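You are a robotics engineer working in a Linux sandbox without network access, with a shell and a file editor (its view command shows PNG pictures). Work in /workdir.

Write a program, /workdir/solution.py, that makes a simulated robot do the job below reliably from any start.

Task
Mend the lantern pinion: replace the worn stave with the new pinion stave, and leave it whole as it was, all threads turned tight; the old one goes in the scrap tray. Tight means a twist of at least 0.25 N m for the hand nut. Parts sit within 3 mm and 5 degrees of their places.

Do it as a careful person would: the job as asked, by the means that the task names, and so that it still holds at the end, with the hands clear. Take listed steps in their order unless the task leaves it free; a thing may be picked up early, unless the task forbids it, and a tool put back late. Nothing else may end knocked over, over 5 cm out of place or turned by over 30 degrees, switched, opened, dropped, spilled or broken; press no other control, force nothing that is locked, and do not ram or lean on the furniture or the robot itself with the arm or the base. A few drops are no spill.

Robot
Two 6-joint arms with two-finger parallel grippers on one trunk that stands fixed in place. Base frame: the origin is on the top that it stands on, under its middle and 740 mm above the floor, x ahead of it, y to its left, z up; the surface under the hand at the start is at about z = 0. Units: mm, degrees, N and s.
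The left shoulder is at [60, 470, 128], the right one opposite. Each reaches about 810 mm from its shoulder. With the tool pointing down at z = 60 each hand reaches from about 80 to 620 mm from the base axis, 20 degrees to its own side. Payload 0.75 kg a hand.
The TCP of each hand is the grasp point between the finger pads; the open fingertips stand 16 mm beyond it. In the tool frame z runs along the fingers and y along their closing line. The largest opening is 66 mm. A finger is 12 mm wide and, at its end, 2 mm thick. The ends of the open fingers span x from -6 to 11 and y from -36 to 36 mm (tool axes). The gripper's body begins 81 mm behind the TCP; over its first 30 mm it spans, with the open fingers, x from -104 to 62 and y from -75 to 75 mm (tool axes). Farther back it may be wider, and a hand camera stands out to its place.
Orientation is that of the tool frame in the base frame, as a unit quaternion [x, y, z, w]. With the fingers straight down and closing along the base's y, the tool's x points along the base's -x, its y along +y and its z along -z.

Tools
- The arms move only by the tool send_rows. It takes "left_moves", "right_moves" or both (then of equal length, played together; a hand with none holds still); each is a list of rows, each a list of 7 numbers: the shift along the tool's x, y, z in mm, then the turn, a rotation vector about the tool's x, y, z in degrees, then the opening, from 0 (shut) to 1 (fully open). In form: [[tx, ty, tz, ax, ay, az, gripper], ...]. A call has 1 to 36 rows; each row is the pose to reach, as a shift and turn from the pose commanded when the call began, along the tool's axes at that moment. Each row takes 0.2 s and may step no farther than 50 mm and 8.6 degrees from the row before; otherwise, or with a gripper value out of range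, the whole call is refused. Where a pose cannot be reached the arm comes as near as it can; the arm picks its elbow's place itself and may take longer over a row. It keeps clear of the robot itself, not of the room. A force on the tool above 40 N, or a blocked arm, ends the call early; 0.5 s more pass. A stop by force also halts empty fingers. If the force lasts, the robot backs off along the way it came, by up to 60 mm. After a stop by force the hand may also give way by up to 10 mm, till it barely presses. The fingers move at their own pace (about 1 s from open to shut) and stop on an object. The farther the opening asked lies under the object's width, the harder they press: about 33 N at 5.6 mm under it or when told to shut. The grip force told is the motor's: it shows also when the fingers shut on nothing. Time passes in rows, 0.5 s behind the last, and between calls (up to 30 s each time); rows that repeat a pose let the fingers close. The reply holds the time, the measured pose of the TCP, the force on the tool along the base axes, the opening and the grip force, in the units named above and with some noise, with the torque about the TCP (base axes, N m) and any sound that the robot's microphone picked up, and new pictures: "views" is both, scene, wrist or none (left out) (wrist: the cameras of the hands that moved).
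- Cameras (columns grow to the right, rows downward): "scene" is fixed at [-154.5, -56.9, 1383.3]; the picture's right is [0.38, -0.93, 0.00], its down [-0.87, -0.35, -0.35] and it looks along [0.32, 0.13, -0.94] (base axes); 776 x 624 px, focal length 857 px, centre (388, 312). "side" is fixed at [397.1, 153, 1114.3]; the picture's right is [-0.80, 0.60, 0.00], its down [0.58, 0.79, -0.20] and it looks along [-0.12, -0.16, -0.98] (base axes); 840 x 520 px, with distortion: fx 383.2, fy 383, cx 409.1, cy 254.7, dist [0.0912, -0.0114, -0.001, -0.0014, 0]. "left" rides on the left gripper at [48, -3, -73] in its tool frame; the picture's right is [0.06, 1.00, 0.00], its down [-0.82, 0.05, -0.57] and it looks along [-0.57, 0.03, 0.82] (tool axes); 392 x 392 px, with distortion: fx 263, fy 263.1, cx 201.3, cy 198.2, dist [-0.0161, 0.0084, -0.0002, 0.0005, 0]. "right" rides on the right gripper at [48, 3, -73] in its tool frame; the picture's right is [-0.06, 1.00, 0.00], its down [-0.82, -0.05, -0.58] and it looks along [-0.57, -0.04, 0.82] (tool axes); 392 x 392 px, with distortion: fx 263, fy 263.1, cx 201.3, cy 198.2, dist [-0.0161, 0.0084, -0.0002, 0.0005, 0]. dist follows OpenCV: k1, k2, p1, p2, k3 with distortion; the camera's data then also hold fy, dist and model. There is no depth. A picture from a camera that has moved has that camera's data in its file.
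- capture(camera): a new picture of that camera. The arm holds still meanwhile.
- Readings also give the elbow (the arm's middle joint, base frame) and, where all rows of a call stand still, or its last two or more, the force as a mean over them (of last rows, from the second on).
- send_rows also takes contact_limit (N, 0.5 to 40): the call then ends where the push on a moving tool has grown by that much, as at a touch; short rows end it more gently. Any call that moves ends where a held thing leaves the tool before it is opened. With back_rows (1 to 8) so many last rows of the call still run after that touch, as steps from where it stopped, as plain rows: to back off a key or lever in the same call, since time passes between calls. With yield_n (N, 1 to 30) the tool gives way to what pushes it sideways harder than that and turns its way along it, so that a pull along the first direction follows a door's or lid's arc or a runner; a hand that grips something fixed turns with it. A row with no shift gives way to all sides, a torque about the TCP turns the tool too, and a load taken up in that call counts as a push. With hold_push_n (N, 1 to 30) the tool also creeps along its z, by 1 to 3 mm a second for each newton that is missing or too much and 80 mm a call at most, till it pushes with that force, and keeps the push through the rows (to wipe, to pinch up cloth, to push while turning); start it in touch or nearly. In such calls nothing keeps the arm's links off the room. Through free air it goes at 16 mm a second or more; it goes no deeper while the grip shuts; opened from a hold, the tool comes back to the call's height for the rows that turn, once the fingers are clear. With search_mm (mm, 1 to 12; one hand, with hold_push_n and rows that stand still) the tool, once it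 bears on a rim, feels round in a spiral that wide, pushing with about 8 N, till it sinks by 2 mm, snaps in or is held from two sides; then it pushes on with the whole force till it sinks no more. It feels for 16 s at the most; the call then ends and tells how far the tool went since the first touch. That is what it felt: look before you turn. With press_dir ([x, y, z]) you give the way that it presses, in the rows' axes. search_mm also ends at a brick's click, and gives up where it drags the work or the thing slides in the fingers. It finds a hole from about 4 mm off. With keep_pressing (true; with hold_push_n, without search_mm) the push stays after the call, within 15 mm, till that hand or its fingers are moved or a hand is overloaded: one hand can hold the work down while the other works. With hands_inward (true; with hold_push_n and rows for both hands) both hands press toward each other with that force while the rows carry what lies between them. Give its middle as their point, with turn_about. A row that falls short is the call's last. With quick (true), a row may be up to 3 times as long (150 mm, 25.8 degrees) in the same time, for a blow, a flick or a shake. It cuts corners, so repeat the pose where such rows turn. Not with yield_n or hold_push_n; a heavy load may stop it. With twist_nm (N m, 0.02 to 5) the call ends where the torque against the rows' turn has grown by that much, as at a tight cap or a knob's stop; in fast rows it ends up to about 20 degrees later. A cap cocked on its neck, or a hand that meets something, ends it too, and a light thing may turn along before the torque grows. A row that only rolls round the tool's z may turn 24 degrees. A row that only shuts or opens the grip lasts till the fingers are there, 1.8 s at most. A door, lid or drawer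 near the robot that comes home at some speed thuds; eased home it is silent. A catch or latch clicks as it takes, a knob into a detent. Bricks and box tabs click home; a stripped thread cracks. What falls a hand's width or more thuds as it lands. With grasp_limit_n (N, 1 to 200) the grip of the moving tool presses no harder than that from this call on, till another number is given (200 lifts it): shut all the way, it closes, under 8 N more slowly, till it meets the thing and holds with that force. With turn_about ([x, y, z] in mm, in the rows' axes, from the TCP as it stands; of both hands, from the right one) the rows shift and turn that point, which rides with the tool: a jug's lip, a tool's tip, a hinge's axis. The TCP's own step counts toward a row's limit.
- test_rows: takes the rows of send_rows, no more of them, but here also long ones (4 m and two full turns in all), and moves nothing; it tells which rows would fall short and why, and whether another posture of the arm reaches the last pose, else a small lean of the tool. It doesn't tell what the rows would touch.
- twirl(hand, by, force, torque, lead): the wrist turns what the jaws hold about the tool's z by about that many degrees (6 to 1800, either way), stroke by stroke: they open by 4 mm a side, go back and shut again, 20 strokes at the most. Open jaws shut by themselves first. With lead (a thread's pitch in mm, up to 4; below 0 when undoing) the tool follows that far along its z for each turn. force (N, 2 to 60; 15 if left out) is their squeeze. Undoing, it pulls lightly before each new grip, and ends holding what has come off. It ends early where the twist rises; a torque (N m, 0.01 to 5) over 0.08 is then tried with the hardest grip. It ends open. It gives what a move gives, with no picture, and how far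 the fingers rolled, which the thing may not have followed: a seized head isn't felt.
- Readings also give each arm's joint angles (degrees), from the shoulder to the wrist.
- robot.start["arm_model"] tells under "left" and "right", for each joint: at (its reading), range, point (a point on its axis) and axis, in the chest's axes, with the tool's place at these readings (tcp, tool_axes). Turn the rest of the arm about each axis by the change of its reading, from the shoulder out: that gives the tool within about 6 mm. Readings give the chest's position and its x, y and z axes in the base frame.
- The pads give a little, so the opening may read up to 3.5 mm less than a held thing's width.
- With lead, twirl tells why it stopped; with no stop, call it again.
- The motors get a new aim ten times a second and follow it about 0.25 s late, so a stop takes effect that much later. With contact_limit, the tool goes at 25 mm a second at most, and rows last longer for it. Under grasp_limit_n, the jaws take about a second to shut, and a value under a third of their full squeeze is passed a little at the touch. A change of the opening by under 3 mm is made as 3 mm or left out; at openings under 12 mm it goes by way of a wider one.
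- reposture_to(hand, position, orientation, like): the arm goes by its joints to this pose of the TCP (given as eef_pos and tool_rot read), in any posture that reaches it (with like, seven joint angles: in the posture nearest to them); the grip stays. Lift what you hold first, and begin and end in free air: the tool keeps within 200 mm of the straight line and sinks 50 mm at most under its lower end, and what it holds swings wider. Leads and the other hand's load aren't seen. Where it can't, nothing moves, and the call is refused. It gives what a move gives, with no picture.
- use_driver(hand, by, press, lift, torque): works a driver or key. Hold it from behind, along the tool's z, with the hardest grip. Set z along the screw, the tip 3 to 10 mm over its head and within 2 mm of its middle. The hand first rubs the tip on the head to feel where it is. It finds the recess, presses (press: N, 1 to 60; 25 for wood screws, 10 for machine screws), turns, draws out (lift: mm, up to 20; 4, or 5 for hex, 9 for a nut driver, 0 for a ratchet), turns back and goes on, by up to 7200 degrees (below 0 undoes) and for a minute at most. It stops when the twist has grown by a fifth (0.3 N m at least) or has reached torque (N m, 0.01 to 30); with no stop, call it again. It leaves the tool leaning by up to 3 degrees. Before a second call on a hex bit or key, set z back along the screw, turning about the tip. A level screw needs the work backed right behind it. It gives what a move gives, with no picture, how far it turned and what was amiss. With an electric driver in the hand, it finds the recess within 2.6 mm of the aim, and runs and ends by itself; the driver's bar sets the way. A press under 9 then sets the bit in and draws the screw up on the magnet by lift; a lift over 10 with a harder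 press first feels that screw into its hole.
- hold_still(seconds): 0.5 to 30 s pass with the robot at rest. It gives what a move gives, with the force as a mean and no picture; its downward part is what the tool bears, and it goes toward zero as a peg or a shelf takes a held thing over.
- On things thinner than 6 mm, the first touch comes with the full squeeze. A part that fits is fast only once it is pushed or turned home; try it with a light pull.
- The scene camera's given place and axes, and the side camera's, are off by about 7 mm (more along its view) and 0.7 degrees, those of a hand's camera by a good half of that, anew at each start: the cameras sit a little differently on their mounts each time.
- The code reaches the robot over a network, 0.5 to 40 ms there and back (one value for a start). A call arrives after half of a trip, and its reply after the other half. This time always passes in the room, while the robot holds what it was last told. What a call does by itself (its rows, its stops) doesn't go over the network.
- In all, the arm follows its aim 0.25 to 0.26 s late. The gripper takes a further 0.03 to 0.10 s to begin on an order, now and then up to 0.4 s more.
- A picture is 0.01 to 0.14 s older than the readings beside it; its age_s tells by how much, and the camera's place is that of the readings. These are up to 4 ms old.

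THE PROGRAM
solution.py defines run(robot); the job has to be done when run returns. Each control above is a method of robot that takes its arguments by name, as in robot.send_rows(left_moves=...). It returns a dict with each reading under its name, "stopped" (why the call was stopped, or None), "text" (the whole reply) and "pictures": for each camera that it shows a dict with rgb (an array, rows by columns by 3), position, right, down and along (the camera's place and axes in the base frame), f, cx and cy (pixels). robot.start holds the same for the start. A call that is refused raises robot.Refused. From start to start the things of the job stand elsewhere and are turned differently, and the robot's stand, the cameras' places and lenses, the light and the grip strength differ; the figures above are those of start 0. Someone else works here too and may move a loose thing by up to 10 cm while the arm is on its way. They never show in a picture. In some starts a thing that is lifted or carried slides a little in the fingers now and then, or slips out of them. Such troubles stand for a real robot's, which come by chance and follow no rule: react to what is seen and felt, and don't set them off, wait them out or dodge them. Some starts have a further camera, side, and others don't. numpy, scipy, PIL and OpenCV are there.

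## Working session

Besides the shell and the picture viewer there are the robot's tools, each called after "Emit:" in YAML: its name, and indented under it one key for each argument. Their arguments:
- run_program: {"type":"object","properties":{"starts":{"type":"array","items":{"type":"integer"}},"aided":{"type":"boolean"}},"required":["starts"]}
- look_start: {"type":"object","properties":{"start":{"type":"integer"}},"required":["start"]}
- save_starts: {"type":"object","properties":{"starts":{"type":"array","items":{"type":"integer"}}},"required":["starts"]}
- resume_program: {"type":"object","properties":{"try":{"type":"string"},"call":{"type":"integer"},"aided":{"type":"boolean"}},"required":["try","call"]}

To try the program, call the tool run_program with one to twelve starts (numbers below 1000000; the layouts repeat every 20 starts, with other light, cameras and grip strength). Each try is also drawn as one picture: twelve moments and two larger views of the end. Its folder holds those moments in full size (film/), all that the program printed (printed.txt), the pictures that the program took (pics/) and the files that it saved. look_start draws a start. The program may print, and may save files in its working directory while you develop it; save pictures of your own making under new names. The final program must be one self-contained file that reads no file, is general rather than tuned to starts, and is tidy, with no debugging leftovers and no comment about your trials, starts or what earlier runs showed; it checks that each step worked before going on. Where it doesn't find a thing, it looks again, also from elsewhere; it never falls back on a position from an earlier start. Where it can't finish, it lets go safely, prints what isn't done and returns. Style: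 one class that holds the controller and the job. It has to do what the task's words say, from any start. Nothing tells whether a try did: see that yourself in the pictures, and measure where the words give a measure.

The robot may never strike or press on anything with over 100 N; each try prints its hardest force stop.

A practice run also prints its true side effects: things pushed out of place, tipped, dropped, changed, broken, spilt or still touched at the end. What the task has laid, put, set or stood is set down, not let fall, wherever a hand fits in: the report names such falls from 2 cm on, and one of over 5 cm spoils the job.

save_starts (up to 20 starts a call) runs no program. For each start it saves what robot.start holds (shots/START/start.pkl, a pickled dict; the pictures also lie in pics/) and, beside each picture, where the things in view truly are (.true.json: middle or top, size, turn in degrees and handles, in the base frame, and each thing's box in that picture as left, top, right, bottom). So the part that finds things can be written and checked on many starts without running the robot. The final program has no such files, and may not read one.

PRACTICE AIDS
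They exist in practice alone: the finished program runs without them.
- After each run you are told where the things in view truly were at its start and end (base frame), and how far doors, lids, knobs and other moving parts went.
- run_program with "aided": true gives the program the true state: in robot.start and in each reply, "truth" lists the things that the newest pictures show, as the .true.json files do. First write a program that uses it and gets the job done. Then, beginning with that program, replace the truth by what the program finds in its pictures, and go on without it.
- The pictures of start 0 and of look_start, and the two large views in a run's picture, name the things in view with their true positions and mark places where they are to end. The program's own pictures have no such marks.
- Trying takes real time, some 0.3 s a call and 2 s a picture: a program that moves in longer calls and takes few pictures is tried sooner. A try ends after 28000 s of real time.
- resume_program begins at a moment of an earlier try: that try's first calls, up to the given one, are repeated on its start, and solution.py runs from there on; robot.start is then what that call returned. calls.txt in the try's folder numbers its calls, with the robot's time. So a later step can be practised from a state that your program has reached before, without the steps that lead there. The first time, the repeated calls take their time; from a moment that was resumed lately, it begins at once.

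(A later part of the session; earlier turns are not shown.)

```bash
cd /workdir && for f in $(grep -l "force on the tool passed" runs/03[25]_start*/log.txt); do echo "$f $(awk '/MARK [0-9]/{m=$4} /force on the tool passed/{printf "step%d ", m+1}' $f)"; done
```

```text
runs/032_start162/log.txt step14 
runs/032_start165/log.txt step14 step14 
runs/035_start202/log.txt step14 
runs/035_start213/log.txt step14 
runs/035_start219/log.txt step14 
```

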